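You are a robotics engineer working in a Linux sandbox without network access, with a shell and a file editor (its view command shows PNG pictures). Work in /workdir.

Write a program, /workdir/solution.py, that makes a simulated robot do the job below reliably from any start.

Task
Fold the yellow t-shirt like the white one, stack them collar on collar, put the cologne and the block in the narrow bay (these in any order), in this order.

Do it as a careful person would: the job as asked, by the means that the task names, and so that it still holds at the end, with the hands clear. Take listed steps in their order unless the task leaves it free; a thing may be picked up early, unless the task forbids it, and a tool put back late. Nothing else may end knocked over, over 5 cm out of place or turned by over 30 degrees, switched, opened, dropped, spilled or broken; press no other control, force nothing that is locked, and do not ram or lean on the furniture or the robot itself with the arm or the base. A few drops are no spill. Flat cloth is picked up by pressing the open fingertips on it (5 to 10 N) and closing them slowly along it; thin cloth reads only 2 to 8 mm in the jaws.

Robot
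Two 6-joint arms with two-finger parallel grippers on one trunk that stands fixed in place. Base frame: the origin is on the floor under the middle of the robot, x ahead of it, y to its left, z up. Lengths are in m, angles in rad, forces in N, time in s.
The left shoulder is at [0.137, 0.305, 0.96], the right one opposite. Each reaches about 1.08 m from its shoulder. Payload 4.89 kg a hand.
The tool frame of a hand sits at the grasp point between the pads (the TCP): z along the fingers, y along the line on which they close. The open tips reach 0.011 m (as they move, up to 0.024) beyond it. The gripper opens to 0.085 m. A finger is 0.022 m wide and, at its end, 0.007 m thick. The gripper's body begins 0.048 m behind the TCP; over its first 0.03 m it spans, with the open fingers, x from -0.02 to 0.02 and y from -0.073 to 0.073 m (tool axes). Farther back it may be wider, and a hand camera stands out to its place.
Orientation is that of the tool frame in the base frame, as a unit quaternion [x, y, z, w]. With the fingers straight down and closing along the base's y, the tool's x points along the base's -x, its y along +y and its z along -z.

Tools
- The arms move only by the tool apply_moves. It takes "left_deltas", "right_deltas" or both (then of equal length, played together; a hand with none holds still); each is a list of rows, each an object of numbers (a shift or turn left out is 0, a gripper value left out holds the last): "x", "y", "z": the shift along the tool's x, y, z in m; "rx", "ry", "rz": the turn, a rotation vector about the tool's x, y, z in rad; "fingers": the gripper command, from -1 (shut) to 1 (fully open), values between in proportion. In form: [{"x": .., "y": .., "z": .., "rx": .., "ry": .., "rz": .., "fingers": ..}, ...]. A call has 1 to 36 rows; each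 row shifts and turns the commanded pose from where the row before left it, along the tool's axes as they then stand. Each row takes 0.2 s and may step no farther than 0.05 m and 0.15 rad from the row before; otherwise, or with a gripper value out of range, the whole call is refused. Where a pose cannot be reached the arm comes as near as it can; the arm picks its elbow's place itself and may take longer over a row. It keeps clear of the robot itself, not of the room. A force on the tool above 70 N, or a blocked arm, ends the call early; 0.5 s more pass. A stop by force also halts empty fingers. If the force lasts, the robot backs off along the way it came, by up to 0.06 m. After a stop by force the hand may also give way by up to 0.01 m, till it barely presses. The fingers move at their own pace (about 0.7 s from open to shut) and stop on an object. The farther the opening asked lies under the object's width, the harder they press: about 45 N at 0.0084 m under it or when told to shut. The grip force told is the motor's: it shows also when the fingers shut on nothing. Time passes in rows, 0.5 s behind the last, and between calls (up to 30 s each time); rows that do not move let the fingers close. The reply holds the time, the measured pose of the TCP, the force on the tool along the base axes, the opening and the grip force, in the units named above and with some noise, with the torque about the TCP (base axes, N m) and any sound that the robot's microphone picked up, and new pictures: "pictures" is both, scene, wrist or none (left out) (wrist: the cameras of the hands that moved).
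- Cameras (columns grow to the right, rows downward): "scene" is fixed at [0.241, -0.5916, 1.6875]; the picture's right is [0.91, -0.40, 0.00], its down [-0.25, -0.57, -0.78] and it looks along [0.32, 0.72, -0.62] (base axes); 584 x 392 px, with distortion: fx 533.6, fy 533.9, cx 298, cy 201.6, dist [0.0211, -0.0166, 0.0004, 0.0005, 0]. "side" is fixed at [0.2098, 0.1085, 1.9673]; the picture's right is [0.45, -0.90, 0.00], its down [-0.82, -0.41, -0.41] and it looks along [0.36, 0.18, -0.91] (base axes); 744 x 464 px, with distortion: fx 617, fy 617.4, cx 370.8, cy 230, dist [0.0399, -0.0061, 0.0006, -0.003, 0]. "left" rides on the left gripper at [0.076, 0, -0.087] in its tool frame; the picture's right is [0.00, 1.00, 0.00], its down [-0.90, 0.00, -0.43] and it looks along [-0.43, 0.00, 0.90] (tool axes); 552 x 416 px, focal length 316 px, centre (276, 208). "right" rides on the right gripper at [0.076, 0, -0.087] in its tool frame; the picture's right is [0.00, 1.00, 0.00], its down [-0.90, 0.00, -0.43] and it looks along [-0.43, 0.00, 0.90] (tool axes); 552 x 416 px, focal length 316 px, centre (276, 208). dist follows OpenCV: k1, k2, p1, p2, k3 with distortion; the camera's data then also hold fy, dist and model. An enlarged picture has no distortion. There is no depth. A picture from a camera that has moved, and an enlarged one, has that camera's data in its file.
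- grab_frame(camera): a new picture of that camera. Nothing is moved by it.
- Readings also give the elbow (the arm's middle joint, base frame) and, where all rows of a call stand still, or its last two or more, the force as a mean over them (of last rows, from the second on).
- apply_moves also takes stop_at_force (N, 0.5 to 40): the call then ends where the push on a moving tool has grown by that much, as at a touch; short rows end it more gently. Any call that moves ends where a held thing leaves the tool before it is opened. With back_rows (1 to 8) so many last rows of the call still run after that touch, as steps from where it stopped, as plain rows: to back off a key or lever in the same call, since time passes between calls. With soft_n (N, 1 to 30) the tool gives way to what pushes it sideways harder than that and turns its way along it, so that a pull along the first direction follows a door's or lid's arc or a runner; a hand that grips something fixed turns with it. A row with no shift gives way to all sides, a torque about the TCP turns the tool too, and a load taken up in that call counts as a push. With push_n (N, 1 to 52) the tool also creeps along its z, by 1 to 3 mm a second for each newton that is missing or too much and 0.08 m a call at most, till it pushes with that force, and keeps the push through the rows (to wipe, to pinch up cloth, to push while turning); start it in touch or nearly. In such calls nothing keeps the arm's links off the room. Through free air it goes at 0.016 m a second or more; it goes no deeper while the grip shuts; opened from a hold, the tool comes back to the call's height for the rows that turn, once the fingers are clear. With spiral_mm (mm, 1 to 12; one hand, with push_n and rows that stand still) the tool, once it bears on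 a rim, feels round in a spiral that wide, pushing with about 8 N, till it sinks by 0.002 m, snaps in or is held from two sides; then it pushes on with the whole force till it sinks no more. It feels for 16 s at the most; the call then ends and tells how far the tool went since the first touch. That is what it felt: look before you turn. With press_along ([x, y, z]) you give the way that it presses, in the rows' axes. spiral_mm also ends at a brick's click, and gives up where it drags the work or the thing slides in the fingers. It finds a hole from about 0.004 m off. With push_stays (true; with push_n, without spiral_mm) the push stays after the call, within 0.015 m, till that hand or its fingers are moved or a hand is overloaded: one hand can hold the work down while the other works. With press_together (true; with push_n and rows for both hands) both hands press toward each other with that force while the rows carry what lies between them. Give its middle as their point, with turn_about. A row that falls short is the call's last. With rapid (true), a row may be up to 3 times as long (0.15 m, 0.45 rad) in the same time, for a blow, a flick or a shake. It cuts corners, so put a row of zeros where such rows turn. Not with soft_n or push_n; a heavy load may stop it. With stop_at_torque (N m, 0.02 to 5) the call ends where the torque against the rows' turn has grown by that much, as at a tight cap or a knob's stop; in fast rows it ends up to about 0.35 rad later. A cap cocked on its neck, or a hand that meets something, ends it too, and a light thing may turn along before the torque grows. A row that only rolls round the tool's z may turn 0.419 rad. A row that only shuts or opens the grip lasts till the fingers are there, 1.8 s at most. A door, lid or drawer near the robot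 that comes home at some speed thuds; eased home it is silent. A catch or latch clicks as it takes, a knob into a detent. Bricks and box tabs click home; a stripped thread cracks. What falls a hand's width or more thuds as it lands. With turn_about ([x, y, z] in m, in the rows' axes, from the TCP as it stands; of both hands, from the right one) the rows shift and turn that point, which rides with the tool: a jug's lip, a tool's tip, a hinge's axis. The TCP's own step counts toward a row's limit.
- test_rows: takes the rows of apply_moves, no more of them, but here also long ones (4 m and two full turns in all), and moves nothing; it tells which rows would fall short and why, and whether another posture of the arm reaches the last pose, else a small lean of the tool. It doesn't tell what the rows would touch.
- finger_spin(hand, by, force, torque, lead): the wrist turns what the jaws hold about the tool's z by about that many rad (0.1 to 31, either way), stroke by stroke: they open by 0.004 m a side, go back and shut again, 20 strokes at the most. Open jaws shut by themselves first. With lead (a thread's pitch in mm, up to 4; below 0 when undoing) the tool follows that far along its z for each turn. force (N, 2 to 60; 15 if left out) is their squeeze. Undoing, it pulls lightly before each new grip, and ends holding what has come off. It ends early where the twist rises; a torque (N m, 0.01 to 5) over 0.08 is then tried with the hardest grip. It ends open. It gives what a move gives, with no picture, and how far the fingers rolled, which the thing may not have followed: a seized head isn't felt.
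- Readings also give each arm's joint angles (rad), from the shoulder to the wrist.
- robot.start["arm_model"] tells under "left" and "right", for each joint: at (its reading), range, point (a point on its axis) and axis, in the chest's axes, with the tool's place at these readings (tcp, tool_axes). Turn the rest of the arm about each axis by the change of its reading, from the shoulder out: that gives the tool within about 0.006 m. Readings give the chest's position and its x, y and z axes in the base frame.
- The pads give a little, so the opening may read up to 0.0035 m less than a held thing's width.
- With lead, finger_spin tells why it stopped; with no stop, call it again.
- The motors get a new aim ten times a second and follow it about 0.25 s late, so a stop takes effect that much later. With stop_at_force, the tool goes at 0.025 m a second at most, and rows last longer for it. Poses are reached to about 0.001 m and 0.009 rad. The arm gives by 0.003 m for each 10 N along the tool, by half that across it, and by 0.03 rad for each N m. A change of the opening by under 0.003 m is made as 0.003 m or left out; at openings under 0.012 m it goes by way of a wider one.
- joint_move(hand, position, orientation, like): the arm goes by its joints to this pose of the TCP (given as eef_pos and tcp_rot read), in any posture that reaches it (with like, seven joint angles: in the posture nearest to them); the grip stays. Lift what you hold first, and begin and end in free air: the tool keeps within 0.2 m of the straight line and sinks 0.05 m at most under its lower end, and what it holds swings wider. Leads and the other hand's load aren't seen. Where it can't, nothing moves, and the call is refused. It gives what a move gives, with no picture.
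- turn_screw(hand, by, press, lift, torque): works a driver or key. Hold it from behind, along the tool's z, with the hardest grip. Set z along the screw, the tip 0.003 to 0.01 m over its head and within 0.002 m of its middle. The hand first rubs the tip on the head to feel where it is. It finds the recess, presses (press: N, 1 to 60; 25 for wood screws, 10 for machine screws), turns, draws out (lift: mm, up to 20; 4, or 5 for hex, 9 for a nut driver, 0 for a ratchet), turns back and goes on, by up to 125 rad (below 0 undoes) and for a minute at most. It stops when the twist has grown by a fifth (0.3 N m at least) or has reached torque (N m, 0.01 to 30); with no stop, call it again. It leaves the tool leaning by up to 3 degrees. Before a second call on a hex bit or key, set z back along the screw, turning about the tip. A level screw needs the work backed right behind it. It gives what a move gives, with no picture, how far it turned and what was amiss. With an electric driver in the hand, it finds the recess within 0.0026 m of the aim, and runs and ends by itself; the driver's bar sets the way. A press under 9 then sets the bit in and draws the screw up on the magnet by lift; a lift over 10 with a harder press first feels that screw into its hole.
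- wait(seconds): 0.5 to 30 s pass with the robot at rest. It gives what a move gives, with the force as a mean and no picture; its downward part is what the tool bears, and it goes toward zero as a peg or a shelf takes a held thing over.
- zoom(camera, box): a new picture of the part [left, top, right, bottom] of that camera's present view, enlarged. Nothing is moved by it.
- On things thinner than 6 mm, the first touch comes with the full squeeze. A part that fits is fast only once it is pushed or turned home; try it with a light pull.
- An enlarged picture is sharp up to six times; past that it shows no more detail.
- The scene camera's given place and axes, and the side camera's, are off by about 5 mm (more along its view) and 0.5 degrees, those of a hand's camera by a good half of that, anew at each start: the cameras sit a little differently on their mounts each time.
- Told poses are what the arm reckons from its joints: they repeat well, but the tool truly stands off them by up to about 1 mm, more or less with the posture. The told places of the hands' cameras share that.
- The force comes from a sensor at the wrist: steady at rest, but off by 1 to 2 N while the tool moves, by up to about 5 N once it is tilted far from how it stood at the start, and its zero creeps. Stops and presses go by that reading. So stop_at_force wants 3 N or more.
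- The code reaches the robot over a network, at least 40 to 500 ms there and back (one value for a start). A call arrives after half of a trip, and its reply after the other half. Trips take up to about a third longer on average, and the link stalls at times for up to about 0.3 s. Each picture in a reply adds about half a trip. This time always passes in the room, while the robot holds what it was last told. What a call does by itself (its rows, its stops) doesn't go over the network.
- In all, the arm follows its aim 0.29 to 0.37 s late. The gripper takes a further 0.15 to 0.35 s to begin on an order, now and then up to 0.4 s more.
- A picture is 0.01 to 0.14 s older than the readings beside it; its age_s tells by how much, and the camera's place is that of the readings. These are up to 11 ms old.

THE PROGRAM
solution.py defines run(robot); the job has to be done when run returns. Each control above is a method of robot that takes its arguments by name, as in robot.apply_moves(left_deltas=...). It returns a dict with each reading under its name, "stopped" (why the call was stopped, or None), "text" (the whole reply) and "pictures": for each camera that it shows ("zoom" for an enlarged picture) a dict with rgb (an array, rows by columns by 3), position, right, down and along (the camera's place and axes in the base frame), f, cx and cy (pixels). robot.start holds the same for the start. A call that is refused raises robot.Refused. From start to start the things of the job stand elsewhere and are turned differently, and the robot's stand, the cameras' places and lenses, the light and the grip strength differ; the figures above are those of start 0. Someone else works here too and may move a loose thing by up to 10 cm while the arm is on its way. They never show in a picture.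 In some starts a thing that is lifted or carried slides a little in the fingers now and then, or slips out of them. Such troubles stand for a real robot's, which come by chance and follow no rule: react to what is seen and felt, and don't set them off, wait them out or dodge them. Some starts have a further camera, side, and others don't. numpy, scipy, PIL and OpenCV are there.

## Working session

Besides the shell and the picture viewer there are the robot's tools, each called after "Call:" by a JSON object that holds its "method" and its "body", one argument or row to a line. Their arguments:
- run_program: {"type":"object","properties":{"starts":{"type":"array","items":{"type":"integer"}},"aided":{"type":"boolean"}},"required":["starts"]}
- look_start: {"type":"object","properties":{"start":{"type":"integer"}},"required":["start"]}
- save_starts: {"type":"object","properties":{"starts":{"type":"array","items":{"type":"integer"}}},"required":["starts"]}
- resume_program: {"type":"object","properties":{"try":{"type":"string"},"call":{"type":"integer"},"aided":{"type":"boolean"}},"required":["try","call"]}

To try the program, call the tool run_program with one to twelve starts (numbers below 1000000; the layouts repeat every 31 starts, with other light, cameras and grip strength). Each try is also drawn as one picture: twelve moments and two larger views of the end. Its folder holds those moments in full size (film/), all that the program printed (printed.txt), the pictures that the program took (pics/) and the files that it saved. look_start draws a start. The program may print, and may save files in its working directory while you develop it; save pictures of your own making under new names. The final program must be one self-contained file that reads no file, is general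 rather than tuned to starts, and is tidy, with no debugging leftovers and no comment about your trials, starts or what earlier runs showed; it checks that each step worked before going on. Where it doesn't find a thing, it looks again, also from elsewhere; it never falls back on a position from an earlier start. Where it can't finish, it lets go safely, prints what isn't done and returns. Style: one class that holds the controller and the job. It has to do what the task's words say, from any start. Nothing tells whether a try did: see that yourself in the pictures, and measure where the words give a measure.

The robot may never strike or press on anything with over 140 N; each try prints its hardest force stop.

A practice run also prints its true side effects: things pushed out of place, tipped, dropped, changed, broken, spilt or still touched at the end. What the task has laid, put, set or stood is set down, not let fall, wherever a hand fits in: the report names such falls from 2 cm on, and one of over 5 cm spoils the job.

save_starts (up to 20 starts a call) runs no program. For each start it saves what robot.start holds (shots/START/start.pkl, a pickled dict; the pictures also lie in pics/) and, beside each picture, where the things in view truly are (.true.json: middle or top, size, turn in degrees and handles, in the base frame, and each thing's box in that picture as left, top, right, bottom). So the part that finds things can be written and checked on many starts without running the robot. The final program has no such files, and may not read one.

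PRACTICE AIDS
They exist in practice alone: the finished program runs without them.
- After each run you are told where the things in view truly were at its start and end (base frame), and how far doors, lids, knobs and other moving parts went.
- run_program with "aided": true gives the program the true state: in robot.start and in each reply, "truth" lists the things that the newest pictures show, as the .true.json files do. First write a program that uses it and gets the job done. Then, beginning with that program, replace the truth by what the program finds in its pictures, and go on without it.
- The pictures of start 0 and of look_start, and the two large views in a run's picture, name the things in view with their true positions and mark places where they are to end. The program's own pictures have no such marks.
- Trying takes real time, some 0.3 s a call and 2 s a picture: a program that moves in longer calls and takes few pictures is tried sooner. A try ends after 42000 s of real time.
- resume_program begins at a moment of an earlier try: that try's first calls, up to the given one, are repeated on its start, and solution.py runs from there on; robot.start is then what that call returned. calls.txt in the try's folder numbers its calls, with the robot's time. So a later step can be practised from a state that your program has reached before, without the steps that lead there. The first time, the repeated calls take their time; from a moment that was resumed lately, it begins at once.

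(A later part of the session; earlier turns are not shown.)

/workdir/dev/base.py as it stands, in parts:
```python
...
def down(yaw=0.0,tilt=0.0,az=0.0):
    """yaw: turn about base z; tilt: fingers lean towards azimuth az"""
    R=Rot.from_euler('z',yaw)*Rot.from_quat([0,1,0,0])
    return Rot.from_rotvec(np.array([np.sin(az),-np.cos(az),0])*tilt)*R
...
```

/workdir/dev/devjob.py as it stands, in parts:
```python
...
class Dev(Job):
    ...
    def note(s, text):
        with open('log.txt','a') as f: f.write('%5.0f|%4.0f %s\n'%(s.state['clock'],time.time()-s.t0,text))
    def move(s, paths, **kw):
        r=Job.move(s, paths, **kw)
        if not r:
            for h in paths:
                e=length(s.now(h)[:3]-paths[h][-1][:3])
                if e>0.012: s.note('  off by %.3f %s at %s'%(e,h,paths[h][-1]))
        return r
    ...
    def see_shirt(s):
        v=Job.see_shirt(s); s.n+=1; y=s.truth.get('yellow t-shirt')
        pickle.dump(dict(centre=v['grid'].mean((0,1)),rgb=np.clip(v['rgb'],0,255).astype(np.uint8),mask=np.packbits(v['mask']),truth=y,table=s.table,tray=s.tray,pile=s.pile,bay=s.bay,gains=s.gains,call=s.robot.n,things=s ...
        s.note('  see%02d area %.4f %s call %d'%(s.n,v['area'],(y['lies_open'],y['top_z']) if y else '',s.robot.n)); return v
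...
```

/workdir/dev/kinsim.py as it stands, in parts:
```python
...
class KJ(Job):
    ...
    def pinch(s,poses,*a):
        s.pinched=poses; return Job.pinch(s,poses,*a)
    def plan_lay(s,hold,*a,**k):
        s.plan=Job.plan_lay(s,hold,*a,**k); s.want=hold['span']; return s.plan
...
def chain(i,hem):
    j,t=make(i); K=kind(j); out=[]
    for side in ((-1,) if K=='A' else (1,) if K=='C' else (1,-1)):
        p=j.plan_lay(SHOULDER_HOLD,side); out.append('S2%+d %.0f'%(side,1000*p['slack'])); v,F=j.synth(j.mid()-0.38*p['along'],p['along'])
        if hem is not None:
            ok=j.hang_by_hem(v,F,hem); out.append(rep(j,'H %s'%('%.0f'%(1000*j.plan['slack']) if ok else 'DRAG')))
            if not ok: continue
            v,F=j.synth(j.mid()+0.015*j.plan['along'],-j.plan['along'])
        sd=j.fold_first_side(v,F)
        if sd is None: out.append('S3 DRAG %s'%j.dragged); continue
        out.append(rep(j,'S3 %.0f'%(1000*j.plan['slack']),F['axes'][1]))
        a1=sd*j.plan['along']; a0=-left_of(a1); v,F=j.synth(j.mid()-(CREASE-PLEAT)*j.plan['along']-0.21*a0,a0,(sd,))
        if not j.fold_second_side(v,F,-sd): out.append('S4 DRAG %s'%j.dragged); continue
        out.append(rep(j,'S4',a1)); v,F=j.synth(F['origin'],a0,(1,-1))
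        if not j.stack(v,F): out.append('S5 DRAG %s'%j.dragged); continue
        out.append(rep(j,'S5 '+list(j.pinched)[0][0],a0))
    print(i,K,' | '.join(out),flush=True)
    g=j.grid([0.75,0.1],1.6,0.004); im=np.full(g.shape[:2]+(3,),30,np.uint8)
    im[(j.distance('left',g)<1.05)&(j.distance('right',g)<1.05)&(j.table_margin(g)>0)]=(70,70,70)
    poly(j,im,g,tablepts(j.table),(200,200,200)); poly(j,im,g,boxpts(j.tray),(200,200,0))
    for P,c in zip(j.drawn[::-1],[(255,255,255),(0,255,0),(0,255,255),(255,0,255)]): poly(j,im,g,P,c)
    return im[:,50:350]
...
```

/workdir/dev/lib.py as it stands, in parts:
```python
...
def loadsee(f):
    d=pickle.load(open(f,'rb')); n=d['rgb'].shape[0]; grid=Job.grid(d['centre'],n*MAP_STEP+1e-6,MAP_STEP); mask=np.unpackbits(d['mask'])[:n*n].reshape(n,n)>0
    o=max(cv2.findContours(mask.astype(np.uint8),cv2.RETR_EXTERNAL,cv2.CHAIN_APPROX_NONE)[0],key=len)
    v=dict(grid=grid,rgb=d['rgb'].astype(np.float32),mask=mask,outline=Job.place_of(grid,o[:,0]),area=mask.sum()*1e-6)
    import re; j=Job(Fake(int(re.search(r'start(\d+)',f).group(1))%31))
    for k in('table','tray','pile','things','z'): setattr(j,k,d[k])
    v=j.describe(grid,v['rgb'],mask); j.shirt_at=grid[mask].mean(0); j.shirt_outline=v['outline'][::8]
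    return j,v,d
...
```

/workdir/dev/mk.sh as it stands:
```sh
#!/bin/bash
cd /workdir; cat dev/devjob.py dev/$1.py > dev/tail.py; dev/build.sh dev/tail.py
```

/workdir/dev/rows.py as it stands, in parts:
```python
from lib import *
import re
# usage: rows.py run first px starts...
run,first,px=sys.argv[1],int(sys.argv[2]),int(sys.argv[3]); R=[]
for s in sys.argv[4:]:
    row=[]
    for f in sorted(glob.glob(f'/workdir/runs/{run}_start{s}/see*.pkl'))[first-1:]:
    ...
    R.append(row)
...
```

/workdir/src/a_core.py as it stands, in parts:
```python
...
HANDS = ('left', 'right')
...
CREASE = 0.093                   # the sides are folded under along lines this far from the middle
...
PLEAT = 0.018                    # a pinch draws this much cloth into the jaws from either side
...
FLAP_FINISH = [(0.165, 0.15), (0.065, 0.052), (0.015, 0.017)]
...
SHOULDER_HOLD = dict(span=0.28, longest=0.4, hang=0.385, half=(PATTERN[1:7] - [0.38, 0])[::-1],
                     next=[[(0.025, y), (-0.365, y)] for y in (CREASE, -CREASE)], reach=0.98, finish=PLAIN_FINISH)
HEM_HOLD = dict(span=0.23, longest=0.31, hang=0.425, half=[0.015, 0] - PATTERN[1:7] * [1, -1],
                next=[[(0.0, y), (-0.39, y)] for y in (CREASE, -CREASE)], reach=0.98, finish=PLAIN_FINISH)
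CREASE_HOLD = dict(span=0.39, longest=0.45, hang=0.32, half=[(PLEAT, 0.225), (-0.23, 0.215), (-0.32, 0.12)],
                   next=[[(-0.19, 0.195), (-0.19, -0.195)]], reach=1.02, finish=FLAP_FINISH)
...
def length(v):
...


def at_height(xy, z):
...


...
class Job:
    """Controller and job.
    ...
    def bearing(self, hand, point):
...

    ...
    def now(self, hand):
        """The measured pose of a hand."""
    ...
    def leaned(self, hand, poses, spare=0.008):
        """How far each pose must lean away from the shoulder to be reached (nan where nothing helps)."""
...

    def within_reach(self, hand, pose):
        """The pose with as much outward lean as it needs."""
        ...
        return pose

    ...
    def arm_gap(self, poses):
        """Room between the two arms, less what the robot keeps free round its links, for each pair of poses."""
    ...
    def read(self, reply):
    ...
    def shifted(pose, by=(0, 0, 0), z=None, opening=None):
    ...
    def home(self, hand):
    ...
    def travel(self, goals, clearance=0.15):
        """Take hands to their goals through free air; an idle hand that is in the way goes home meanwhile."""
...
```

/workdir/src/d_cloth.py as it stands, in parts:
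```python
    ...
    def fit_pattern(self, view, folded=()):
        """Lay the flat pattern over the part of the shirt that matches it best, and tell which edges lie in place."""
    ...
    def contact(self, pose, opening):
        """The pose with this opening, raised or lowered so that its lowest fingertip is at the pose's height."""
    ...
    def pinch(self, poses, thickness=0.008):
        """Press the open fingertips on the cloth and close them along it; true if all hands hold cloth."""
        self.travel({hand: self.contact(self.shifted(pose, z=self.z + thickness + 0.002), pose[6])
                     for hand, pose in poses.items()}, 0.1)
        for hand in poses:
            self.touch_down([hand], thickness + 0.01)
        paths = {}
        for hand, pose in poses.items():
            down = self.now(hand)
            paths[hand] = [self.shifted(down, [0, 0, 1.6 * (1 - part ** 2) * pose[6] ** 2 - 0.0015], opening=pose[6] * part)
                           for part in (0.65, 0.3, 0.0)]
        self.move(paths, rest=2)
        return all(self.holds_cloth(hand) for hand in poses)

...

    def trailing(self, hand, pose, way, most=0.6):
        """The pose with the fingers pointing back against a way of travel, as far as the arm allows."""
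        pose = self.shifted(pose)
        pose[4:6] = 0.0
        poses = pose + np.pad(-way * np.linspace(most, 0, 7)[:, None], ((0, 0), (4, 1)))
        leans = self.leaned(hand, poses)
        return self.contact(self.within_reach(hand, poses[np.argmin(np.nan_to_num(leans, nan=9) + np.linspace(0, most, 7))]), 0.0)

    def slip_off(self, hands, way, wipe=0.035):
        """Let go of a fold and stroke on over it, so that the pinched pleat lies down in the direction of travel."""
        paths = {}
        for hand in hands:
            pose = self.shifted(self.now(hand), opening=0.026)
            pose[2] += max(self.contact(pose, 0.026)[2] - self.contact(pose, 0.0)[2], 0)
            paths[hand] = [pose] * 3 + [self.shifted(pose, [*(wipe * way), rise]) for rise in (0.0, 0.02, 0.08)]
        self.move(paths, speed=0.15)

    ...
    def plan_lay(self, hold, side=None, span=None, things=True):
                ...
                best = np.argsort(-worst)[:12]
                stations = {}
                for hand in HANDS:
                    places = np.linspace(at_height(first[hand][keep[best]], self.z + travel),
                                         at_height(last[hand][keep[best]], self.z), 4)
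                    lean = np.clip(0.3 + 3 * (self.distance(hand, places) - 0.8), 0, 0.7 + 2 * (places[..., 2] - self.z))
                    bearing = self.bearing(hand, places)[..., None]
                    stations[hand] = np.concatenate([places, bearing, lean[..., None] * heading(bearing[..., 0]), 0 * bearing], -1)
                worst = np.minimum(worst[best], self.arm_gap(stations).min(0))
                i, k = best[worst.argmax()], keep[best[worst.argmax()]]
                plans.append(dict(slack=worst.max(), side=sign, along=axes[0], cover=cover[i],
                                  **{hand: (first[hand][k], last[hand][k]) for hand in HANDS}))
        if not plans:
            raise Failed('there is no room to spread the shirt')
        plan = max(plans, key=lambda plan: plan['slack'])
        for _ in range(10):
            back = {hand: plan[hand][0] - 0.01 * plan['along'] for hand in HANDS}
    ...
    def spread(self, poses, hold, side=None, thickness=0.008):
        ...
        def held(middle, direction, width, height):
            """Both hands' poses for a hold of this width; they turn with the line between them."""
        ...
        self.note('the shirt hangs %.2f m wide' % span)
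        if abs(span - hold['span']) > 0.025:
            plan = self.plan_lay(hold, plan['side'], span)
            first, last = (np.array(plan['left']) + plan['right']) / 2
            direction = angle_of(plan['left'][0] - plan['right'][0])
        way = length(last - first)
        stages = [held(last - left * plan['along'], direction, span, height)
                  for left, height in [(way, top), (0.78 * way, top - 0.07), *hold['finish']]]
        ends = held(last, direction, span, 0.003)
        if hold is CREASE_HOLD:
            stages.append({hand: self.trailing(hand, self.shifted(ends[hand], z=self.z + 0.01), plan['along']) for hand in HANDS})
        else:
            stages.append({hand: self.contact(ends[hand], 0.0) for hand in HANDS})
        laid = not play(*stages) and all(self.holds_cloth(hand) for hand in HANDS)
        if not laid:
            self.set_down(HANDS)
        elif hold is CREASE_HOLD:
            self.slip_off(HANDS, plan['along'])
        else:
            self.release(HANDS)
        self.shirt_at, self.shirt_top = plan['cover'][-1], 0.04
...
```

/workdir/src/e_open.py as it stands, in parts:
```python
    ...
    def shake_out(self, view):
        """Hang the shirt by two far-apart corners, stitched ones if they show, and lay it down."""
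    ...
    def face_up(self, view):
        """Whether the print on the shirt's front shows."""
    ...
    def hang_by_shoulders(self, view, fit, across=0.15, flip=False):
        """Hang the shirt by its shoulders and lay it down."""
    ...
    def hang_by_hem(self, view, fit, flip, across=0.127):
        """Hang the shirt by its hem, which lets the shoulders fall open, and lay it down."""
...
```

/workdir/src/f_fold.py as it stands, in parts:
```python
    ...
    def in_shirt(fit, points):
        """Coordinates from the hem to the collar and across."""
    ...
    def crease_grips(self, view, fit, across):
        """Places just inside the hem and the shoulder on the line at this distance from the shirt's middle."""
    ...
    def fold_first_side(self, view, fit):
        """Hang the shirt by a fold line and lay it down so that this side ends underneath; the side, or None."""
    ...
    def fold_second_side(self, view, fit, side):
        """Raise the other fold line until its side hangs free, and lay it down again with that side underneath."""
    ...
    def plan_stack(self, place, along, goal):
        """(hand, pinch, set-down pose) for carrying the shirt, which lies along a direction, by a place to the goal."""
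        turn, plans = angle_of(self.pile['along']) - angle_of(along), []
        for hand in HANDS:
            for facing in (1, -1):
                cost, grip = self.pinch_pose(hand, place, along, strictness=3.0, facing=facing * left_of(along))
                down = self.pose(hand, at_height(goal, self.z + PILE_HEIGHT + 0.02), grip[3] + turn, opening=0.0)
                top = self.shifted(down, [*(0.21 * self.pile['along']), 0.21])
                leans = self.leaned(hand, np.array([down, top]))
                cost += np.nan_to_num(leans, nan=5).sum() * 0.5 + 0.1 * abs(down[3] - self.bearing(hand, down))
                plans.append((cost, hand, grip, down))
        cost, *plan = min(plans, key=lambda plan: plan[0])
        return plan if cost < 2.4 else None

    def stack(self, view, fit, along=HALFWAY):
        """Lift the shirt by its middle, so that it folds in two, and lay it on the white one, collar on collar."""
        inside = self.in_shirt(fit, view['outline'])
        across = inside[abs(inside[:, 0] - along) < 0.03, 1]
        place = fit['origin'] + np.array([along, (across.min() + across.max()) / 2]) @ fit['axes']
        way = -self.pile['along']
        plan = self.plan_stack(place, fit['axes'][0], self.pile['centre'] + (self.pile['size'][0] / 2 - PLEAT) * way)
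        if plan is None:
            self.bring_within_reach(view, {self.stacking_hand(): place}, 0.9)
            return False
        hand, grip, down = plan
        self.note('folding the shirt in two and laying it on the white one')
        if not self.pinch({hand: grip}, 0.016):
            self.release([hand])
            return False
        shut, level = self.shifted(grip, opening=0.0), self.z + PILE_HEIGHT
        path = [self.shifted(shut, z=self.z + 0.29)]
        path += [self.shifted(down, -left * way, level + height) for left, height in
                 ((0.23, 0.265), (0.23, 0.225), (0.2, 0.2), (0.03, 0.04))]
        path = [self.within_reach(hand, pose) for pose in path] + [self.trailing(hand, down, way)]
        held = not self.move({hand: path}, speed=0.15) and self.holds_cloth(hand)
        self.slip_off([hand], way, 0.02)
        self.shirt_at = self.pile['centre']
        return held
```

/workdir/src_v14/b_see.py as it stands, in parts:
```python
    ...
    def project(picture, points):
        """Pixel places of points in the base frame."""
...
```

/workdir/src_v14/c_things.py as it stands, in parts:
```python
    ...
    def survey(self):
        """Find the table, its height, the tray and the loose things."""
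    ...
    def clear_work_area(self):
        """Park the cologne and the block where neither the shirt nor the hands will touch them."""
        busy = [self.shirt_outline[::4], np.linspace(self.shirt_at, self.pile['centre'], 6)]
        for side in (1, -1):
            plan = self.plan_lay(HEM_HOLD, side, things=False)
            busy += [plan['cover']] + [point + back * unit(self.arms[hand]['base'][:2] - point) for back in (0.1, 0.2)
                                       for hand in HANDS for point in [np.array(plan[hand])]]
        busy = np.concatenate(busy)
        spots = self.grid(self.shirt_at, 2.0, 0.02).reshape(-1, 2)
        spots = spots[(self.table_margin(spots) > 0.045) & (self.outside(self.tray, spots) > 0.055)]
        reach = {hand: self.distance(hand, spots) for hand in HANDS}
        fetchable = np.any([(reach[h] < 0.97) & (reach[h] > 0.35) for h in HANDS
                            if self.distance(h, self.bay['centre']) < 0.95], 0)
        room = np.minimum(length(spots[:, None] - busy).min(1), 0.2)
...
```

```bash
cd /workdir; python - <<'E'
p='src/d_cloth.py'; s=open(p).read()
a=s.index("    def trailing("); b=s.index("    def slip_off")
s=s[:a]+'''    def trailing(self, poses, way, most=0.5):
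        """The poses with the fingers pointing back against a way of travel, as far as the arms allow."""
        for amount in np.linspace(most, 0, 6):
            result, beyond = {}, {}
            for hand, pose in poses.items():
                trials = np.repeat([pose], 6, 0)
                trials[:, 4:6] = -way * np.linspace(amount, 0, 6)[:, None]
                leans = np.nan_to_num(self.leaned(hand, trials + np.pad(0.02 * way, (0, 5))), nan=9)
                result[hand] = self.contact(self.within_reach(hand, trials[np.argmin(leans + np.linspace(0, amount, 6))]), 0.0)
                beyond[hand] = self.shifted(result[hand], 0.03 * way)
            if len(poses) == 1 or self.arm_gap(beyond) > 0.01:
                break
        return result

'''+s[b:]
s=s.replace("stages.append({hand: self.trailing(hand, self.shifted(ends[hand], z=self.z + 0.01), plan['along']) for hand in HANDS})","stages.append(self.trailing(held(last, direction, span, 0.01), plan['along']))")
s=s.replace('''        ends = held(last, direction, span, 0.003)
''','').replace("{hand: self.contact(ends[hand], 0.0) for hand in HANDS}","{hand: self.contact(pose, 0.0) for hand, pose in held(last, direction, span, 0.003).items()}")
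s=s.replace("self.arm_gap(stations).min(0))","self.arm_gap(stations).min(0) - 0.02)")
s=s.replace("def slip_off(self, hands, way, wipe=0.035)","def slip_off(self, hands, way, wipe=0.03)")
open(p,'w').write(s)
p='src/f_fold.py'; s=open(p).read()
s=s.replace('''        paths = {}
        for hand in HANDS:
            shut = self.shifted(poses[hand], -PLEAT * way, opening=0.0)
            paths[hand] = [self.within_reach(hand, self.shifted(shut, -left * way, self.z + height))
                           for left, height in raising + [(0.14, 0.125)] + FLAP_FINISH[1:]]
            paths[hand].append(self.trailing(hand, self.shifted(shut, z=self.z + 0.01), way))
''','''        ends = {hand: self.shifted(pose, -PLEAT * way, self.z + 0.01, 0.0) for hand, pose in poses.items()}
        paths = {hand: [self.within_reach(hand, self.shifted(ends[hand], -left * way, self.z + height))
                        for left, height in raising + [(0.14, 0.125)] + FLAP_FINISH[1:]] + [last]
                 for hand, last in self.trailing(ends, way).items()}
''')
s=s.replace("[self.trailing(hand, down, way)]","[self.trailing({hand: down}, way)[hand]]")
s=s.replace('''        if not self.pinch({hand: grip}, 0.016):''','''        self.travel({idle: self.home(idle) for idle in HANDS if idle != hand})
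        if not self.pinch({hand: grip}, 0.016):''')
s=s.replace("                cost += np.nan_to_num(leans, nan=5).sum() * 0.5 + 0.1 * abs(down[3] - self.bearing(hand, down))","                cost += np.nan_to_num(leans, nan=5).sum() * 0.5 + 0.1 * abs(down[3] - self.bearing(hand, down)) ** 2")
open(p,'w').write(s)
s=open('dev/kinsim.py').read()
s=s.replace("for side in ((-1,) if K=='A' else (1,) if K=='C' else (1,-1)):","for side in ((-1,) if K=='A' else (1,-1)):")
open('dev/kinsim.py','w').write(s)
E
cd dev; python kinsim.py n 0 1 5 4 6 16 19 29 15;python kinsim.py f 0 3 7 ; python kinsim.py s 6 29; grep -A1 shoulders ../runs/014_start{4,6,29}/log.txt
```

```text
0 A S2-1 41 | S3 75 skew 0/15 | S4 skew 0/0 | S5 l skew 0
1 A S2-1 37 | S3 68 skew 0/15 | S4 skew 0/0 | S5 l skew 0
5 A S2-1 19 | S3 72 skew 0/15 | S4 skew 0/0 | S5 l skew 0
4 C S2+1 8 | S3 14 skew 7/0 | S4 skew 0/0 | S5 l skew 0 | S2-1 18 | S3 14 skew 0/0 | S4 skew 0/0 | S5 r skew 0
6 C S2+1 9 | S3 23 skew 15/0 | S4 skew 0/0 | S5 l skew 0 | S2-1 26 | S3 23 skew 0/0 | S4 skew 0/0 | S5 r skew 0
16 C S2+1 7 | S3 15 skew 22/0 | S4 skew 0/0 | S5 l skew 0 | S2-1 21 | S3 15 skew 0/0 | S4 skew 0/0 | S5 l skew 0
19 C S2+1 0 | S3 -12 skew 0/0 | S4 skew 7/0 | S5 l skew 0 reach=-0.021 lim=-0.035 | S2-1 -0 | S3 -12 skew 8/0 | S4 skew 8/0 | S5 r skew 0 lim=-0.035
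29 C S2+1 4 | S3 -1 skew 30/0 | S4 skew 7/0 | S5 l skew 0 | S2-1 17 | S3 -1 skew 23/0 | S4 skew 8/0 | S5 r skew 0
15 C S2+1 2 | S3 11 skew 0/0 | S4 skew 0/0 | S5 l skew 0 | S2-1 4 | S3 11 skew 0/0 | S4 skew 0/0 | S5 l skew 0
0 A S2-1 41 | H 21 | S3 75 skew 8/23 | S4 skew 0/0 | S5 l skew 0
3 A S2-1 44 | H 20 | S3 72 skew 0/23 | S4 skew 0/0 | S5 l skew 0
7 A S2-1 20 | H -4 | S3 71 skew 0/30 | S4 skew 0/0 | S5 l skew 0
6 C S2+1 9 | H 22 | S3 23 skew 0/0 | S4 skew 0/0 | S5 l skew 0 | S2-1 26 | H 18 | S3 23 skew 0/0 | S4 skew 0/0 | S5 r skew 0
29 C S2+1 4 | H 11 | S3 -1 skew 30/0 | S4 skew 7/0 | S5 l skew 0 | S2-1 17 | H 4 | S3 -1 skew 22/0 | S4 skew 8/0 | S5 r skew 0
../runs/014_start4/log.txt:   93|1170 hanging the shirt by its shoulders
../runs/014_start4/log.txt-  112|1416   pinch l z4 t0.4 w3 F5 r z6 t0.0 w2 F2
--
../runs/014_start6/log.txt:  118|1085 hanging the shirt by its shoulders
../runs/014_start6/log.txt-  138|1369   pinch l z4 t0.1 w4 F2 r z4 t0.0 w3 F2
--
../runs/014_start6/log.txt:  161|1645 hanging the shirt by its shoulders
../runs/014_start6/log.txt-  179|1870   pinch l z12 t0.7 w3 F-1 r z7 t0.3 w4 F2
--
../runs/014_start29/log.txt:  122|1058 hanging the shirt by its shoulders
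../runs/014_start29/log.txt-  134|1347 STOP stopped in row 3 (left hand): the held thing left the tool; the commanded pose is now the measured one
--
../runs/014_start29/log.txt:  163|1642 hanging the shirt by its shoulders
../runs/014_start29/log.txt-  187|1966   pinch l z9 t0.6 w4 F0 r z11 t0.6 w5 F5
```

```bash
cd /workdir; python - <<'E'
p='src/c_things.py'; s=open(p).read()
s=s.replace('''        for side in (1, -1):
            plan = self.plan_lay(HEM_HOLD, side, things=False)
''','''        for hold, side in ((SHOULDER_HOLD, 1), (SHOULDER_HOLD, -1), (CREASE_HOLD, None)):
            plan = self.plan_lay(hold, side, things=False)
''')
open(p,'w').write(s)
p='dev/devjob.py'; s=open(p).read()
s=s.replace('''    def move(s, paths, **kw):
        r=Job.move(s, paths, **kw)
''','''    film=()
    def shot(s,tag,at,size=0.3,cams=('scene','side')):
        for cam in cams:
            p=s.robot.start['pictures'].get(cam) or getattr(s,'fixed',{}).get(cam)
            if p is None: continue
            c=s.project(p,at); r=size*p['f']/length(at-p['position']); H,W=p['rgb'].shape[:2]
            box=[int(np.clip(c[0]-r,0,W-40)),int(np.clip(c[1]-r,0,H-40)),int(np.clip(c[0]+r,40,W)),int(np.clip(c[1]+r,40,H))]
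            z=s.robot.zoom(camera=cam,box=box)['pictures']['zoom']; s.k=getattr(s,'k',0)+1; cv2.imwrite('shot%02d_%s_%s.png'%(s.k,tag,cam),z['rgb'][...,::-1])
    def move(s, paths, **kw):
        n=len(next(iter(paths.values())))
        if s.film and n==s.film[0] and all(s.opening[h]<0.001 for h in paths) and max(p[-2][2] for p in paths.values())<s.z+0.1:
            cuts=[0,*s.film[1:],n]; s.film=()
            for a,b in zip(cuts,cuts[1:]):
                r=s.move({h:p[a:b] for h,p in paths.items()},**kw)
                at=np.mean([s.now(h)[:3] for h in paths],0); at[2]=(at[2]+s.z)/2; s.shot('n%d_%d'%(n,b),at,0.26,('scene',))
                if r: break
            return r
        r=Job.move(s, paths, **kw)
''')
open(p,'w').write(s)
E
cat > dev/e11.py <<'E'
def run(robot):
    import os; S=int(os.getcwd().split('start')[-1])
    V={0:'H',3:'H',7:'H',1:'N',20:'N',5:'-',8:'-',4:'-',16:'-',15:'n',6:'h',29:'h'}[S]
    j=Dev(robot); j.survey(); j.see_shirt(); j.clear_work_area()
    def look(folded=()):
        v=j.see_shirt(); F=j.fit_pattern(v,folded); j.note('score %.2f up %d'%(F['score'],j.face_up(v))); return v,F
    for _ in range(4):
        if j.shake_out(j.see_shirt()): break
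    for _ in range(3):
        v,F=look()
        if F['score']<.2: j.shake_out(v); continue
        if j.hang_by_shoulders(v,F,0.095 if V in 'Nn' else 0.15,V=='N'): break
    v,F=look()
    if F['score']<.3 or v['area']<.105:
        j.hang_by_shoulders(v,F,0.15); v,F=look()
    if V in 'Hh':
        for _ in range(2):
            ok=j.hang_by_hem(v,F,V=='H'); v,F=look()
            if ok: break
    for _ in range(3):
        sd=j.fold_first_side(v,F)
        if sd: break
        v,F=look()
    else: return
    v=j.see_shirt(); F,sd=max(((j.fit_pattern(v,(k,)),k) for k in (1,-1)),key=lambda f:f[0]['score']); j.note('score %.2f side %d'%(F['score'],sd))
    for _ in range(2):
        j.film=(8,4,6)
        if j.fold_second_side(v,F,-sd): break
        v,F=look((sd,))
    v,F=look((1,-1))
    for _ in range(2):
        j.film=(6,1,3,5)
        if j.stack(v,F): break
        v,F=look((1,-1))
    j.see_shirt(); j.shot('end',at_height(j.pile['centre'],j.z+0.04),0.2)
E
dev/mk.sh e11; cd dev; python - <<'E'
from lib import *
for f in ['014_start1/see04','014_start12/see04','014_start20/see04']:
    j,v,d=loadsee('/workdir/runs/'+f+'.pkl')
    for fo in ((),(1,),(1,-1)):
        F=j.fit_pattern(v,fo); print(f,fo,round(F['score'],2))
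    F=j.fit_pattern(v); print([j.in_shirt(F,j.crease_grips(v,F,s*CREASE)) for s in (1,-1)])
E
```

```text
014_start1/see04 () 0.5
014_start1/see04 (1,) 0.26
014_start1/see04 (1, -1) 0.05
[array([[0.011, 0.093],
       [0.385, 0.093]]), array([[ 0.02 , -0.093],
       [ 0.355, -0.093]])]
014_start12/see04 () 0.4
014_start12/see04 (1,) 0.27
014_start12/see04 (1, -1) 0.02
[array([[0.012, 0.093],
       [0.388, 0.093]]), array([[ 0.017, -0.093],
       [ 0.375, -0.093]])]
014_start20/see04 () 0.44
014_start20/see04 (1,) 0.25
014_start20/see04 (1, -1) -0.02
[array([[0.023, 0.093],
       [0.4  , 0.093]]), array([[ 0.049, -0.093],
       [ 0.397, -0.093]])]
```

Call:
{"method": "run_program", "body": {
  "starts": [0,3,7,1,20,5,8,4,16,15,6,29],
  "aided": true
}}

```text
start 0: the program ran to its end; ended at 345 s after 135 calls; force stops 0; side effects: none; picture: runs/015_start0/film.png
truly, at the start (base frame, m): yellow t-shirt middle [0.765, 0.331, 0.766], its own corners (two of the hem, then the upper outer ends) [[0.784, 0.334, 0.741], [0.726, 0.368, 0.741], [0.69, 0.389, 0.745], [0.858, 0.299, 0.741]], the middle of its top edge [0.709, 0.432, 0.741], 24% lying open; cologne middle [0.957, 0.074, 0.785], turned 121.0 degrees; narrow bay top [0.488, 0.579, 0.744], turned 61.0 degrees; block middle [0.83, 0.054, 0.76], turned 76.0 degrees; teal gift tray middle [0.555, 0.702, 0.757], turned -29.0 degrees; folded white t-shirt middle [0.573, 0.735, 0.754], turned -29.0 degrees; toy car middle [0.615, -0.629, 0.831], turned -126.0 degrees; box lid middle [0.459, -0.785, 0.897], turned -135.0 degrees; ball of jute twine middle [0.771, -0.474, 0.837], turned -117.0 degrees; gift box middle [0.459, -0.785, 0.848], turned -135.0 degrees
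truly, at the end (base frame, m): yellow t-shirt middle [0.582, 0.764, 0.783], its own corners (two of the hem, then the upper outer ends) [[0.682, 0.802, 0.767], [0.687, 0.857, 0.749], [0.631, 0.796, 0.766], [0.688, 0.722, 0.762]], the middle of its top edge [0.579, 0.807, 0.791], 29% lying open; cologne middle [0.752, 0.865, 0.785], turned 171.0 degrees; narrow bay top [0.503, 0.6, 0.744], turned 62.0 degrees; block middle [0.331, 0.684, 0.76], turned 111.0 degrees; toy car middle [0.615, -0.629, 0.831], turned -126.0 degrees; folded white t-shirt middle [0.586, 0.757, 0.754], turned -28.0 degrees; teal gift tray middle [0.569, 0.724, 0.757], turned -28.0 degrees; ball of jute twine middle [0.771, -0.474, 0.837], turned -117.0 degrees; gift box middle [0.459, -0.785, 0.848], turned -135.0 degrees

start 3: the program crashed; ended at 268 s after 93 calls; force stops 0; side effects: none; picture: runs/015_start3/film.png
truly, at the start (base frame, m): yellow t-shirt middle [0.656, 0.36, 0.766], its own corners (two of the hem, then the upper outer ends) [[0.675, 0.364, 0.741], [0.615, 0.394, 0.741], [0.577, 0.413, 0.745], [0.751, 0.334, 0.741]], the middle of its top edge [0.594, 0.457, 0.741], 24% lying open; cologne middle [0.712, 0.202, 0.785], turned 88.0 degrees; narrow bay top [0.32, 0.626, 0.744], turned 39.0 degrees; block middle [0.86, 0.076, 0.76], turned 57.0 degrees; toy car middle [0.58, -0.594, 0.831], turned -126.0 degrees; teal gift tray middle [0.429, 0.713, 0.757], turned -51.0 degrees; folded white t-shirt middle [0.458, 0.737, 0.754], turned -51.0 degrees; ball of jute twine middle [0.735, -0.439, 0.837], turned -117.0 degrees; box lid middle [0.424, -0.75, 0.897], turned -135.0 degrees; gift box middle [0.424, -0.75, 0.848], turned -135.0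 degrees
truly, at the end (base frame, m): yellow t-shirt middle [0.658, 0.213, 0.737], its own corners (two of the hem, then the upper outer ends) [[0.746, 0.248, 0.744], [0.697, 0.224, 0.752], [0.587, 0.276, 0.741], [0.662, 0.11, 0.587]], the middle of its top edge [0.517, 0.278, 0.707], 30% lying open; cologne middle [0.604, 0.911, 0.785], turned 147.0 degrees; narrow bay top [0.32, 0.626, 0.744], turned 39.0 degrees; block middle [0.685, 0.832, 0.76], turned 119.0 degrees; toy car middle [0.58, -0.594, 0.831], turned -126.0 degrees; box lid middle [0.424, -0.75, 0.897], turned -135.0 degrees; ball of jute twine middle [0.735, -0.439, 0.837], turned -117.0 degrees; gift box middle [0.424, -0.75, 0.848], turned -135.0 degrees
Traceback (most recent call last):
  File "solution.py", line 1520, in run
    sd=j.fold_first_side(v,F)
  File "solution.py", line 1369, in fold_first_side
    places = self.crease_grips(view, fit, side * CREASE)
  File "solution.py", line 1362, in crease_grips
    raise Failed('the shirt does not lie flat along a fold line')
<run_path>.Failed: the shirt does not lie flat along a fold line

start 7: the program ran to its end; ended at 355 s after 129 calls; force stops 0; side effects: none; picture: runs/015_start7/film.png
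truly, at the start (base frame, m): yellow t-shirt middle [0.812, 0.408, 0.766], its own corners (two of the hem, then the upper outer ends) [[0.831, 0.409, 0.741], [0.777, 0.448, 0.741], [0.743, 0.473, 0.745], [0.902, 0.366, 0.741]], the middle of its top edge [0.767, 0.514, 0.741], 24% lying open; cologne middle [0.958, 0.132, 0.785], turned -160.0 degrees; narrow bay top [0.362, 0.603, 0.744], turned 43.0 degrees; block middle [0.849, 0.252, 0.76], turned 152.0 degrees; toy car middle [0.615, -0.559, 0.831], turned -126.0 degrees; box lid middle [0.459, -0.714, 0.897], turned -135.0 degrees; gift box middle [0.459, -0.714, 0.848], turned -135.0 degrees; ball of jute twine middle [0.771, -0.403, 0.837], turned -117.0 degrees; teal gift tray middle [0.464, 0.699, 0.757], turned -47.0 degrees; folded white t-shirt middle [0.491, 0.725, 0.754], turned -47.0 degrees
truly, at the end (base frame, m): yellow t-shirt middle [0.503, 0.731, 0.786], its own corners (two of the hem, then the upper outer ends) [[0.48, 0.824, 0.771], [0.554, 0.738, 0.768], [0.613, 0.778, 0.757], [0.565, 0.783, 0.775]], the middle of its top edge [0.543, 0.812, 0.769], 26% lying open; cologne middle [0.68, 0.855, 0.785], turned -107.0 degrees; narrow bay top [0.362, 0.603, 0.744], turned 43.0 degrees; block middle [0.601, 0.935, 0.76], turned -137.0 degrees; toy car middle [0.615, -0.559, 0.831], turned -126.0 degrees; box lid middle [0.459, -0.714, 0.897], turned -135.0 degrees; gift box middle [0.459, -0.714, 0.848], turned -135.0 degrees; folded white t-shirt middle [0.491, 0.725, 0.754], turned -47.0 degrees; teal gift tray middle [0.464, 0.699, 0.757], turned -47.0 degrees; ball of jute twine middle [0.771, -0.403, 0.837], turned -117.0 degrees

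start 1: the program ran to its end; ended at 351 s after 140 calls; force stops 0; side effects: none; picture: runs/015_start1/film.png
truly, at the start (base frame, m): yellow t-shirt middle [0.727, 0.442, 0.766], its own corners (two of the hem, then the upper outer ends) [[0.744, 0.45, 0.741], [0.68, 0.468, 0.741], [0.639, 0.478, 0.745], [0.826, 0.436, 0.741]], the middle of its top edge [0.647, 0.525, 0.741], 24% lying open; cologne middle [0.762, 0.131, 0.785], turned -74.0 degrees; narrow bay top [0.327, 0.565, 0.744], turned 47.0 degrees; block middle [0.852, 0.305, 0.76], turned 10.0 degrees; toy car middle [0.544, -0.559, 0.831], turned -126.0 degrees; folded white t-shirt middle [0.448, 0.695, 0.754], turned -43.0 degrees; teal gift tray middle [0.423, 0.667, 0.757], turned -43.0 degrees; box lid middle [0.389, -0.714, 0.897], turned -135.0 degrees; ball of jute twine middle [0.7, -0.403, 0.837], turned -117.0 degrees; gift box middle [0.389, -0.714, 0.848], turned -135.0 degrees
truly, at the end (base frame, m): yellow t-shirt middle [0.477, 0.715, 0.785], its own corners (two of the hem, then the upper outer ends) [[0.47, 0.819, 0.766], [0.512, 0.729, 0.766], [0.622, 0.685, 0.785], [0.529, 0.77, 0.766]], the middle of its top edge [0.516, 0.794, 0.801], 25% lying open; cologne middle [0.693, 0.833, 0.785], turned -17.0 degrees; narrow bay top [0.327, 0.565, 0.744], turned 47.0 degrees; block middle [0.575, 0.854, 0.76], turned 37.0 degrees; toy car middle [0.544, -0.559, 0.831], turned -126.0 degrees; box lid middle [0.389, -0.714, 0.897], turned -135.0 degrees; ball of jute twine middle [0.7, -0.403, 0.837], turned -117.0 degrees; gift box middle [0.389, -0.714, 0.848], turned -135.0 degrees; folded white t-shirt middle [0.448, 0.695, 0.754], turned -43.0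 degrees; teal gift tray middle [0.423, 0.667, 0.757], turned -43.0 degrees

start 20: the program crashed; ended at 238 s after 88 calls; force stops 0; side effects: none; picture: runs/015_start20/film.png
truly, at the start (base frame, m): yellow t-shirt middle [0.654, 0.516, 0.766], its own corners (two of the hem, then the upper outer ends) [[0.67, 0.526, 0.741], [0.604, 0.535, 0.741], [0.562, 0.539, 0.745], [0.752, 0.523, 0.741]], the middle of its top edge [0.562, 0.586, 0.741], 24% lying open; cologne middle [0.767, 0.151, 0.785], turned -81.0 degrees; narrow bay top [0.413, 0.664, 0.744], turned 31.0 degrees; block middle [0.832, 0.315, 0.76], turned 174.0 degrees; teal gift tray middle [0.533, 0.736, 0.757], turned -59.0 degrees; folded white t-shirt middle [0.565, 0.755, 0.754], turned -59.0 degrees
truly, at the end (base frame, m): yellow t-shirt middle [0.827, 0.328, 0.749], its own corners (two of the hem, then the upper outer ends) [[0.833, 0.551, 0.742], [0.608, 0.431, 0.742], [0.743, 0.204, 0.741], [0.924, 0.343, 0.741]], the middle of its top edge [0.898, 0.213, 0.744], 67% lying open; cologne middle [0.76, 0.845, 0.785], turned -31.0 degrees; narrow bay top [0.413, 0.664, 0.744], turned 31.0 degrees; block middle [0.26, 0.726, 0.76], turned -120.0 degrees; toy car middle [0.544, -0.559, 0.831], turned -126.0 degrees; box lid middle [0.389, -0.714, 0.897], turned -135.0 degrees; ball of jute twine middle [0.7, -0.403, 0.837], turned -117.0 degrees; gift box middle [0.389, -0.714, 0.848], turned -135.0 degrees
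Traceback (most recent call last):
  File "solution.py", line 1520, in run
    sd=j.fold_first_side(v,F)
  File "solution.py", line 1369, in fold_first_side
    places = self.crease_grips(view, fit, side * CREASE)
  File "solution.py", line 1362, in crease_grips
    raise Failed('the shirt does not lie flat along a fold line')
<run_path>.Failed: the shirt does not lie flat along a fold line

start 5: the program ran to its end; ended at 255 s after 112 calls; force stops 0; side effects: none; picture: runs/015_start5/film.png
truly, at the start (base frame, m): yellow t-shirt middle [0.716, 0.385, 0.766], its own corners (two of the hem, then the upper outer ends) [[0.735, 0.386, 0.741], [0.681, 0.426, 0.741], [0.647, 0.451, 0.745], [0.805, 0.343, 0.741]], the middle of its top edge [0.671, 0.491, 0.741], 24% lying open; cologne middle [0.727, 0.227, 0.785], turned 76.0 degrees; narrow bay top [0.447, 0.635, 0.744], turned 59.0 degrees; block middle [0.84, 0.237, 0.76], turned 114.0 degrees; teal gift tray middle [0.518, 0.756, 0.757], turned -31.0 degrees; folded white t-shirt middle [0.537, 0.789, 0.754], turned -31.0 degrees
truly, at the end (base frame, m): yellow t-shirt middle [0.54, 0.812, 0.785], its own corners (two of the hem, then the upper outer ends) [[0.636, 0.87, 0.755], [0.514, 0.861, 0.773], [0.535, 0.873, 0.769], [0.623, 0.889, 0.777]], the middle of its top edge [0.586, 0.893, 0.765], 24% lying open; cologne middle [0.279, 0.72, 0.785], turned 147.0 degrees; narrow bay top [0.447, 0.635, 0.744], turned 59.0 degrees; block middle [0.395, 0.538, 0.76], turned -161.0 degrees; toy car middle [0.615, -0.559, 0.831], turned -126.0 degrees; box lid middle [0.459, -0.714, 0.897], turned -135.0 degrees; gift box middle [0.459, -0.714, 0.848], turned -135.0 degrees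; folded white t-shirt middle [0.537, 0.788, 0.754], turned -31.0 degrees; teal gift tray middle [0.518, 0.756, 0.757], turned -31.0 degrees; ball of jute twine middle [0.771, -0.403, 0.837], turned -117.0 degrees

start 8: the program ran to its end; ended at 263 s after 117 calls; force stops 0; side effects: none; picture: runs/015_start8/film.png
truly, at the start (base frame, m): yellow t-shirt middle [0.721, 0.463, 0.766], its own corners (two of the hem, then the upper outer ends) [[0.74, 0.467, 0.741], [0.68, 0.498, 0.741], [0.643, 0.517, 0.745], [0.816, 0.436, 0.741]], the middle of its top edge [0.66, 0.56, 0.741], 24% lying open; cologne middle [0.811, 0.172, 0.785], turned -75.0 degrees; narrow bay top [0.354, 0.591, 0.744], turned 54.0 degrees; block middle [0.906, 0.237, 0.76], turned -178.0 degrees; toy car middle [0.544, -0.559, 0.831], turned -126.0 degrees; box lid middle [0.389, -0.714, 0.897], turned -135.0 degrees; ball of jute twine middle [0.7, -0.403, 0.837], turned -117.0 degrees; teal gift tray middle [0.437, 0.704, 0.757], turned -36.0 degrees; folded white t-shirt middle [0.459, 0.734, 0.754], turned -36.0 degrees; gift box middle [0.389, -0.714, 0.848], turned -135.0 degrees
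truly, at the end (base frame, m): yellow t-shirt middle [0.504, 0.779, 0.79], its own corners (two of the hem, then the upper outer ends) [[0.569, 0.746, 0.77], [0.531, 0.769, 0.772], [0.524, 0.853, 0.781], [0.567, 0.782, 0.769]], the middle of its top edge [0.553, 0.786, 0.818], 22% lying open; cologne middle [0.748, 0.85, 0.785], turned -21.0 degrees; narrow bay top [0.354, 0.591, 0.744], turned 54.0 degrees; block middle [0.629, 0.871, 0.76], turned -146.0 degrees; toy car middle [0.544, -0.559, 0.831], turned -126.0 degrees; box lid middle [0.389, -0.714, 0.897], turned -135.0 degrees; ball of jute twine middle [0.7, -0.403, 0.837], turned -117.0 degrees; gift box middle [0.389, -0.714, 0.848], turned -135.0 degrees; folded white t-shirt middle [0.459, 0.734, 0.754], turned -36.0 degrees; teal gift tray middle [0.437, 0.704, 0.757], turned -36.0 degrees

start 4: the program ran to its end; ended at 299 s after 123 calls; force stops 0; side effects: none; picture: runs/015_start4/film.png
truly, at the start (base frame, m): yellow t-shirt middle [0.735, -0.361, 0.766], its own corners (two of the hem, then the upper outer ends) [[0.753, -0.366, 0.741], [0.713, -0.312, 0.741], [0.688, -0.279, 0.745], [0.808, -0.427, 0.741]], the middle of its top edge [0.722, -0.247, 0.741], 24% lying open; cologne middle [0.953, -0.48, 0.785], turned 9.0 degrees; narrow bay top [0.639, 0.096, 0.744], turned -4.0 degrees; block middle [0.678, -0.736, 0.76], turned -150.0 degrees; teal gift tray middle [0.779, 0.087, 0.757], turned -94.0 degrees; folded white t-shirt middle [0.817, 0.085, 0.754], turned -94.0 degrees
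truly, at the end (base frame, m): yellow t-shirt middle [0.83, 0.086, 0.788], its own corners (two of the hem, then the upper outer ends) [[0.883, 0.176, 0.758], [0.834, 0.032, 0.766], [0.941, 0.043, 0.773], [0.913, 0.072, 0.768]], the middle of its top edge [0.906, 0.122, 0.776], 24% lying open; cologne middle [0.982, -0.706, 0.785], turned -4.0 degrees; narrow bay top [0.639, 0.096, 0.744], turned -4.0 degrees; block middle [0.685, -0.827, 0.76], turned -124.0 degrees; teal gift tray middle [0.779, 0.087, 0.757], turned -94.0 degrees; folded white t-shirt middle [0.817, 0.085, 0.754], turned -94.0 degrees

start 16: the program crashed; ended at 261 s after 103 calls; force stops 0; side effects: none; picture: runs/015_start16/film.png
truly, at the start (base frame, m): yellow t-shirt middle [0.813, -0.336, 0.766], its own corners (two of the hem, then the upper outer ends) [[0.831, -0.343, 0.741], [0.797, -0.285, 0.741], [0.775, -0.249, 0.745], [0.879, -0.409, 0.741]], the middle of its top edge [0.813, -0.221, 0.741], 24% lying open; cologne middle [0.781, -0.472, 0.785], turned 14.0 degrees; narrow bay top [0.72, 0.093, 0.744], turned 5.0 degrees; block middle [0.701, -0.556, 0.76], turned -151.0 degrees; teal gift tray middle [0.859, 0.106, 0.757], turned -85.0 degrees; folded white t-shirt middle [0.897, 0.109, 0.754], turned -85.0 degrees
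truly, at the end (base frame, m): yellow t-shirt middle [1.029, 0.114, 0.789], its own corners (two of the hem, then the upper outer ends) [[1.019, 0.229, 0.771], [0.988, 0.074, 0.766], [1.007, 0.138, 0.765], [1.028, 0.147, 0.764]], the middle of its top edge [1.029, 0.107, 0.771], 18% lying open; cologne middle [0.945, -0.745, 0.785], turned -61.0 degrees; narrow bay top [0.72, 0.093, 0.744], turned 5.0 degrees; block middle [0.804, -0.784, 0.76], turned 155.0 degrees; teal gift tray middle [0.859, 0.106, 0.757], turned -85.0 degrees; folded white t-shirt middle [0.897, 0.109, 0.754], turned -85.0 degrees
Traceback (most recent call last):
  File "solution.py", line 1532, in run
    if j.stack(v,F): break
       ~~~~~~~^^^^^
  File "solution.py", line 1420, in stack
    self.bring_within_reach(view, {self.stacking_hand(): place}, 0.9)
    ~~~~~~~~~~~~~~~~~~~~~~~^^^^^^^^^^^^^^^^^^^^^^^^^^^^^^^^^^^^^^^^^^
  File "solution.py", line 1165, in bring_within_reach
    self.drag(place, place + shift + 0.015 * way, 0.03)
    ~~~~~~~~~^^^^^^^^^^^^^^^^^^^^^^^^^^^^^^^^^^^^^^^^^^
  File "solution.py", line 1141, in drag
    hand, pose = self.best_pinch(place, left_of(goal - place), [goal], strictness=0.3)
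                 ~~~~~~~~~~~~~~~^^^^^^^^^^^^^^^^^^^^^^^^^^^^^^^^^^^^^^^^^^^^^^^^^^^^^^
  File "solution.py", line 1136, in best_pinch
    raise Failed('a part of the shirt is out of reach')
<run_path>.Failed: a part of the shirt is out of reach

start 15: the program ran to its end; ended at 285 s after 120 calls; force stops 0; side effects: none; picture: runs/015_start15/film.png
truly, at the start (base frame, m): yellow t-shirt middle [0.822, -0.236, 0.766], its own corners (two of the hem, then the upper outer ends) [[0.841, -0.24, 0.741], [0.8, -0.188, 0.741], [0.773, -0.155, 0.745], [0.897, -0.3, 0.741]], the middle of its top edge [0.807, -0.122, 0.741], 24% lying open; cologne middle [0.714, -0.401, 0.785], turned -139.0 degrees; narrow bay top [0.809, 0.116, 0.744], turned 6.0 degrees; block middle [0.95, -0.442, 0.76], turned -77.0 degrees
truly, at the end (base frame, m): yellow t-shirt middle [1.01, 0.133, 0.783], its own corners (two of the hem, then the upper outer ends) [[1.085, 0.206, 0.766], [1.055, 0.156, 0.766], [1.104, 0.114, 0.756], [1.102, 0.235, 0.751]], the middle of its top edge [1.096, 0.105, 0.78], 26% lying open; cologne middle [0.71, -0.72, 0.785], turned -162.0 degrees; narrow bay top [0.809, 0.116, 0.744], turned 6.0 degrees; block middle [0.949, -0.741, 0.76], turned -114.0 degrees

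start 6: the program ran to its end; ended at 322 s after 128 calls; force stops 0; side effects: none; picture: runs/015_start6/film.png
truly, at the start (base frame, m): yellow t-shirt middle [0.803, -0.299, 0.766], its own corners (two of the hem, then the upper outer ends) [[0.818, -0.31, 0.741], [0.8, -0.246, 0.741], [0.788, -0.206, 0.745], [0.848, -0.387, 0.741]], the middle of its top edge [0.831, -0.188, 0.741], 24% lying open; cologne middle [0.855, -0.52, 0.785], turned -45.0 degrees; narrow bay top [0.653, 0.126, 0.744], turned -1.0 degrees; block middle [0.898, -0.608, 0.76], turned -113.0 degrees; ball of jute twine middle [0.21, -0.88, 0.837], turned -162.0 degrees; teal gift tray middle [0.793, 0.124, 0.757], turned -91.0 degrees; folded white t-shirt middle [0.83, 0.124, 0.754], turned -91.0 degrees
truly, at the end (base frame, m): yellow t-shirt middle [0.857, 0.128, 0.787], its own corners (two of the hem, then the upper outer ends) [[0.9, 0.146, 0.766], [0.906, 0.074, 0.775], [0.966, 0.063, 0.752], [0.94, 0.2, 0.777]], the middle of its top edge [0.931, 0.144, 0.771], 24% lying open; cologne middle [0.794, -0.746, 0.785], turned -56.0 degrees; narrow bay top [0.653, 0.126, 0.744], turned -1.0 degrees; block middle [0.894, -0.687, 0.76], turned -110.0 degrees; folded white t-shirt middle [0.83, 0.124, 0.754], turned -91.0 degrees; teal gift tray middle [0.792, 0.124, 0.757], turned -91.0 degrees

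start 29: the program ran to its end; ended at 382 s after 137 calls; force stops 0; side effects: none; picture: runs/015_start29/film.png
truly, at the start (base frame, m): yellow t-shirt middle [0.829, -0.274, 0.766], its own corners (two of the hem, then the upper outer ends) [[0.848, -0.273, 0.741], [0.794, -0.234, 0.741], [0.759, -0.21, 0.745], [0.919, -0.314, 0.741]], the middle of its top edge [0.782, -0.169, 0.741], 24% lying open; cologne middle [0.85, -0.479, 0.785], turned 0.0 degrees; narrow bay top [0.728, 0.027, 0.744], turned 11.0 degrees; block middle [0.706, -0.453, 0.76], turned -156.0 degrees
truly, at the end (base frame, m): yellow t-shirt middle [0.957, 0.054, 0.791], its own corners (two of the hem, then the upper outer ends) [[0.966, 0.066, 0.766], [0.93, 0.029, 0.767], [1.02, 0.04, 0.769], [0.982, 0.131, 0.766]], the middle of its top edge [1.056, 0.079, 0.81], 27% lying open; cologne middle [0.956, -0.784, 0.785], turned -20.0 degrees; narrow bay top [0.728, 0.027, 0.744], turned 11.0 degrees; block middle [0.796, -0.804, 0.76], turned 150.0 degrees
```

```bash
cd /workdir/dev; python rows.py 015 4 230 0 3 7 1 20 5 8; cp ../view/a.png ../view/b.png;  python rows.py 015 4 280 4 16 15 6 29
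```

```text
(no output)
```

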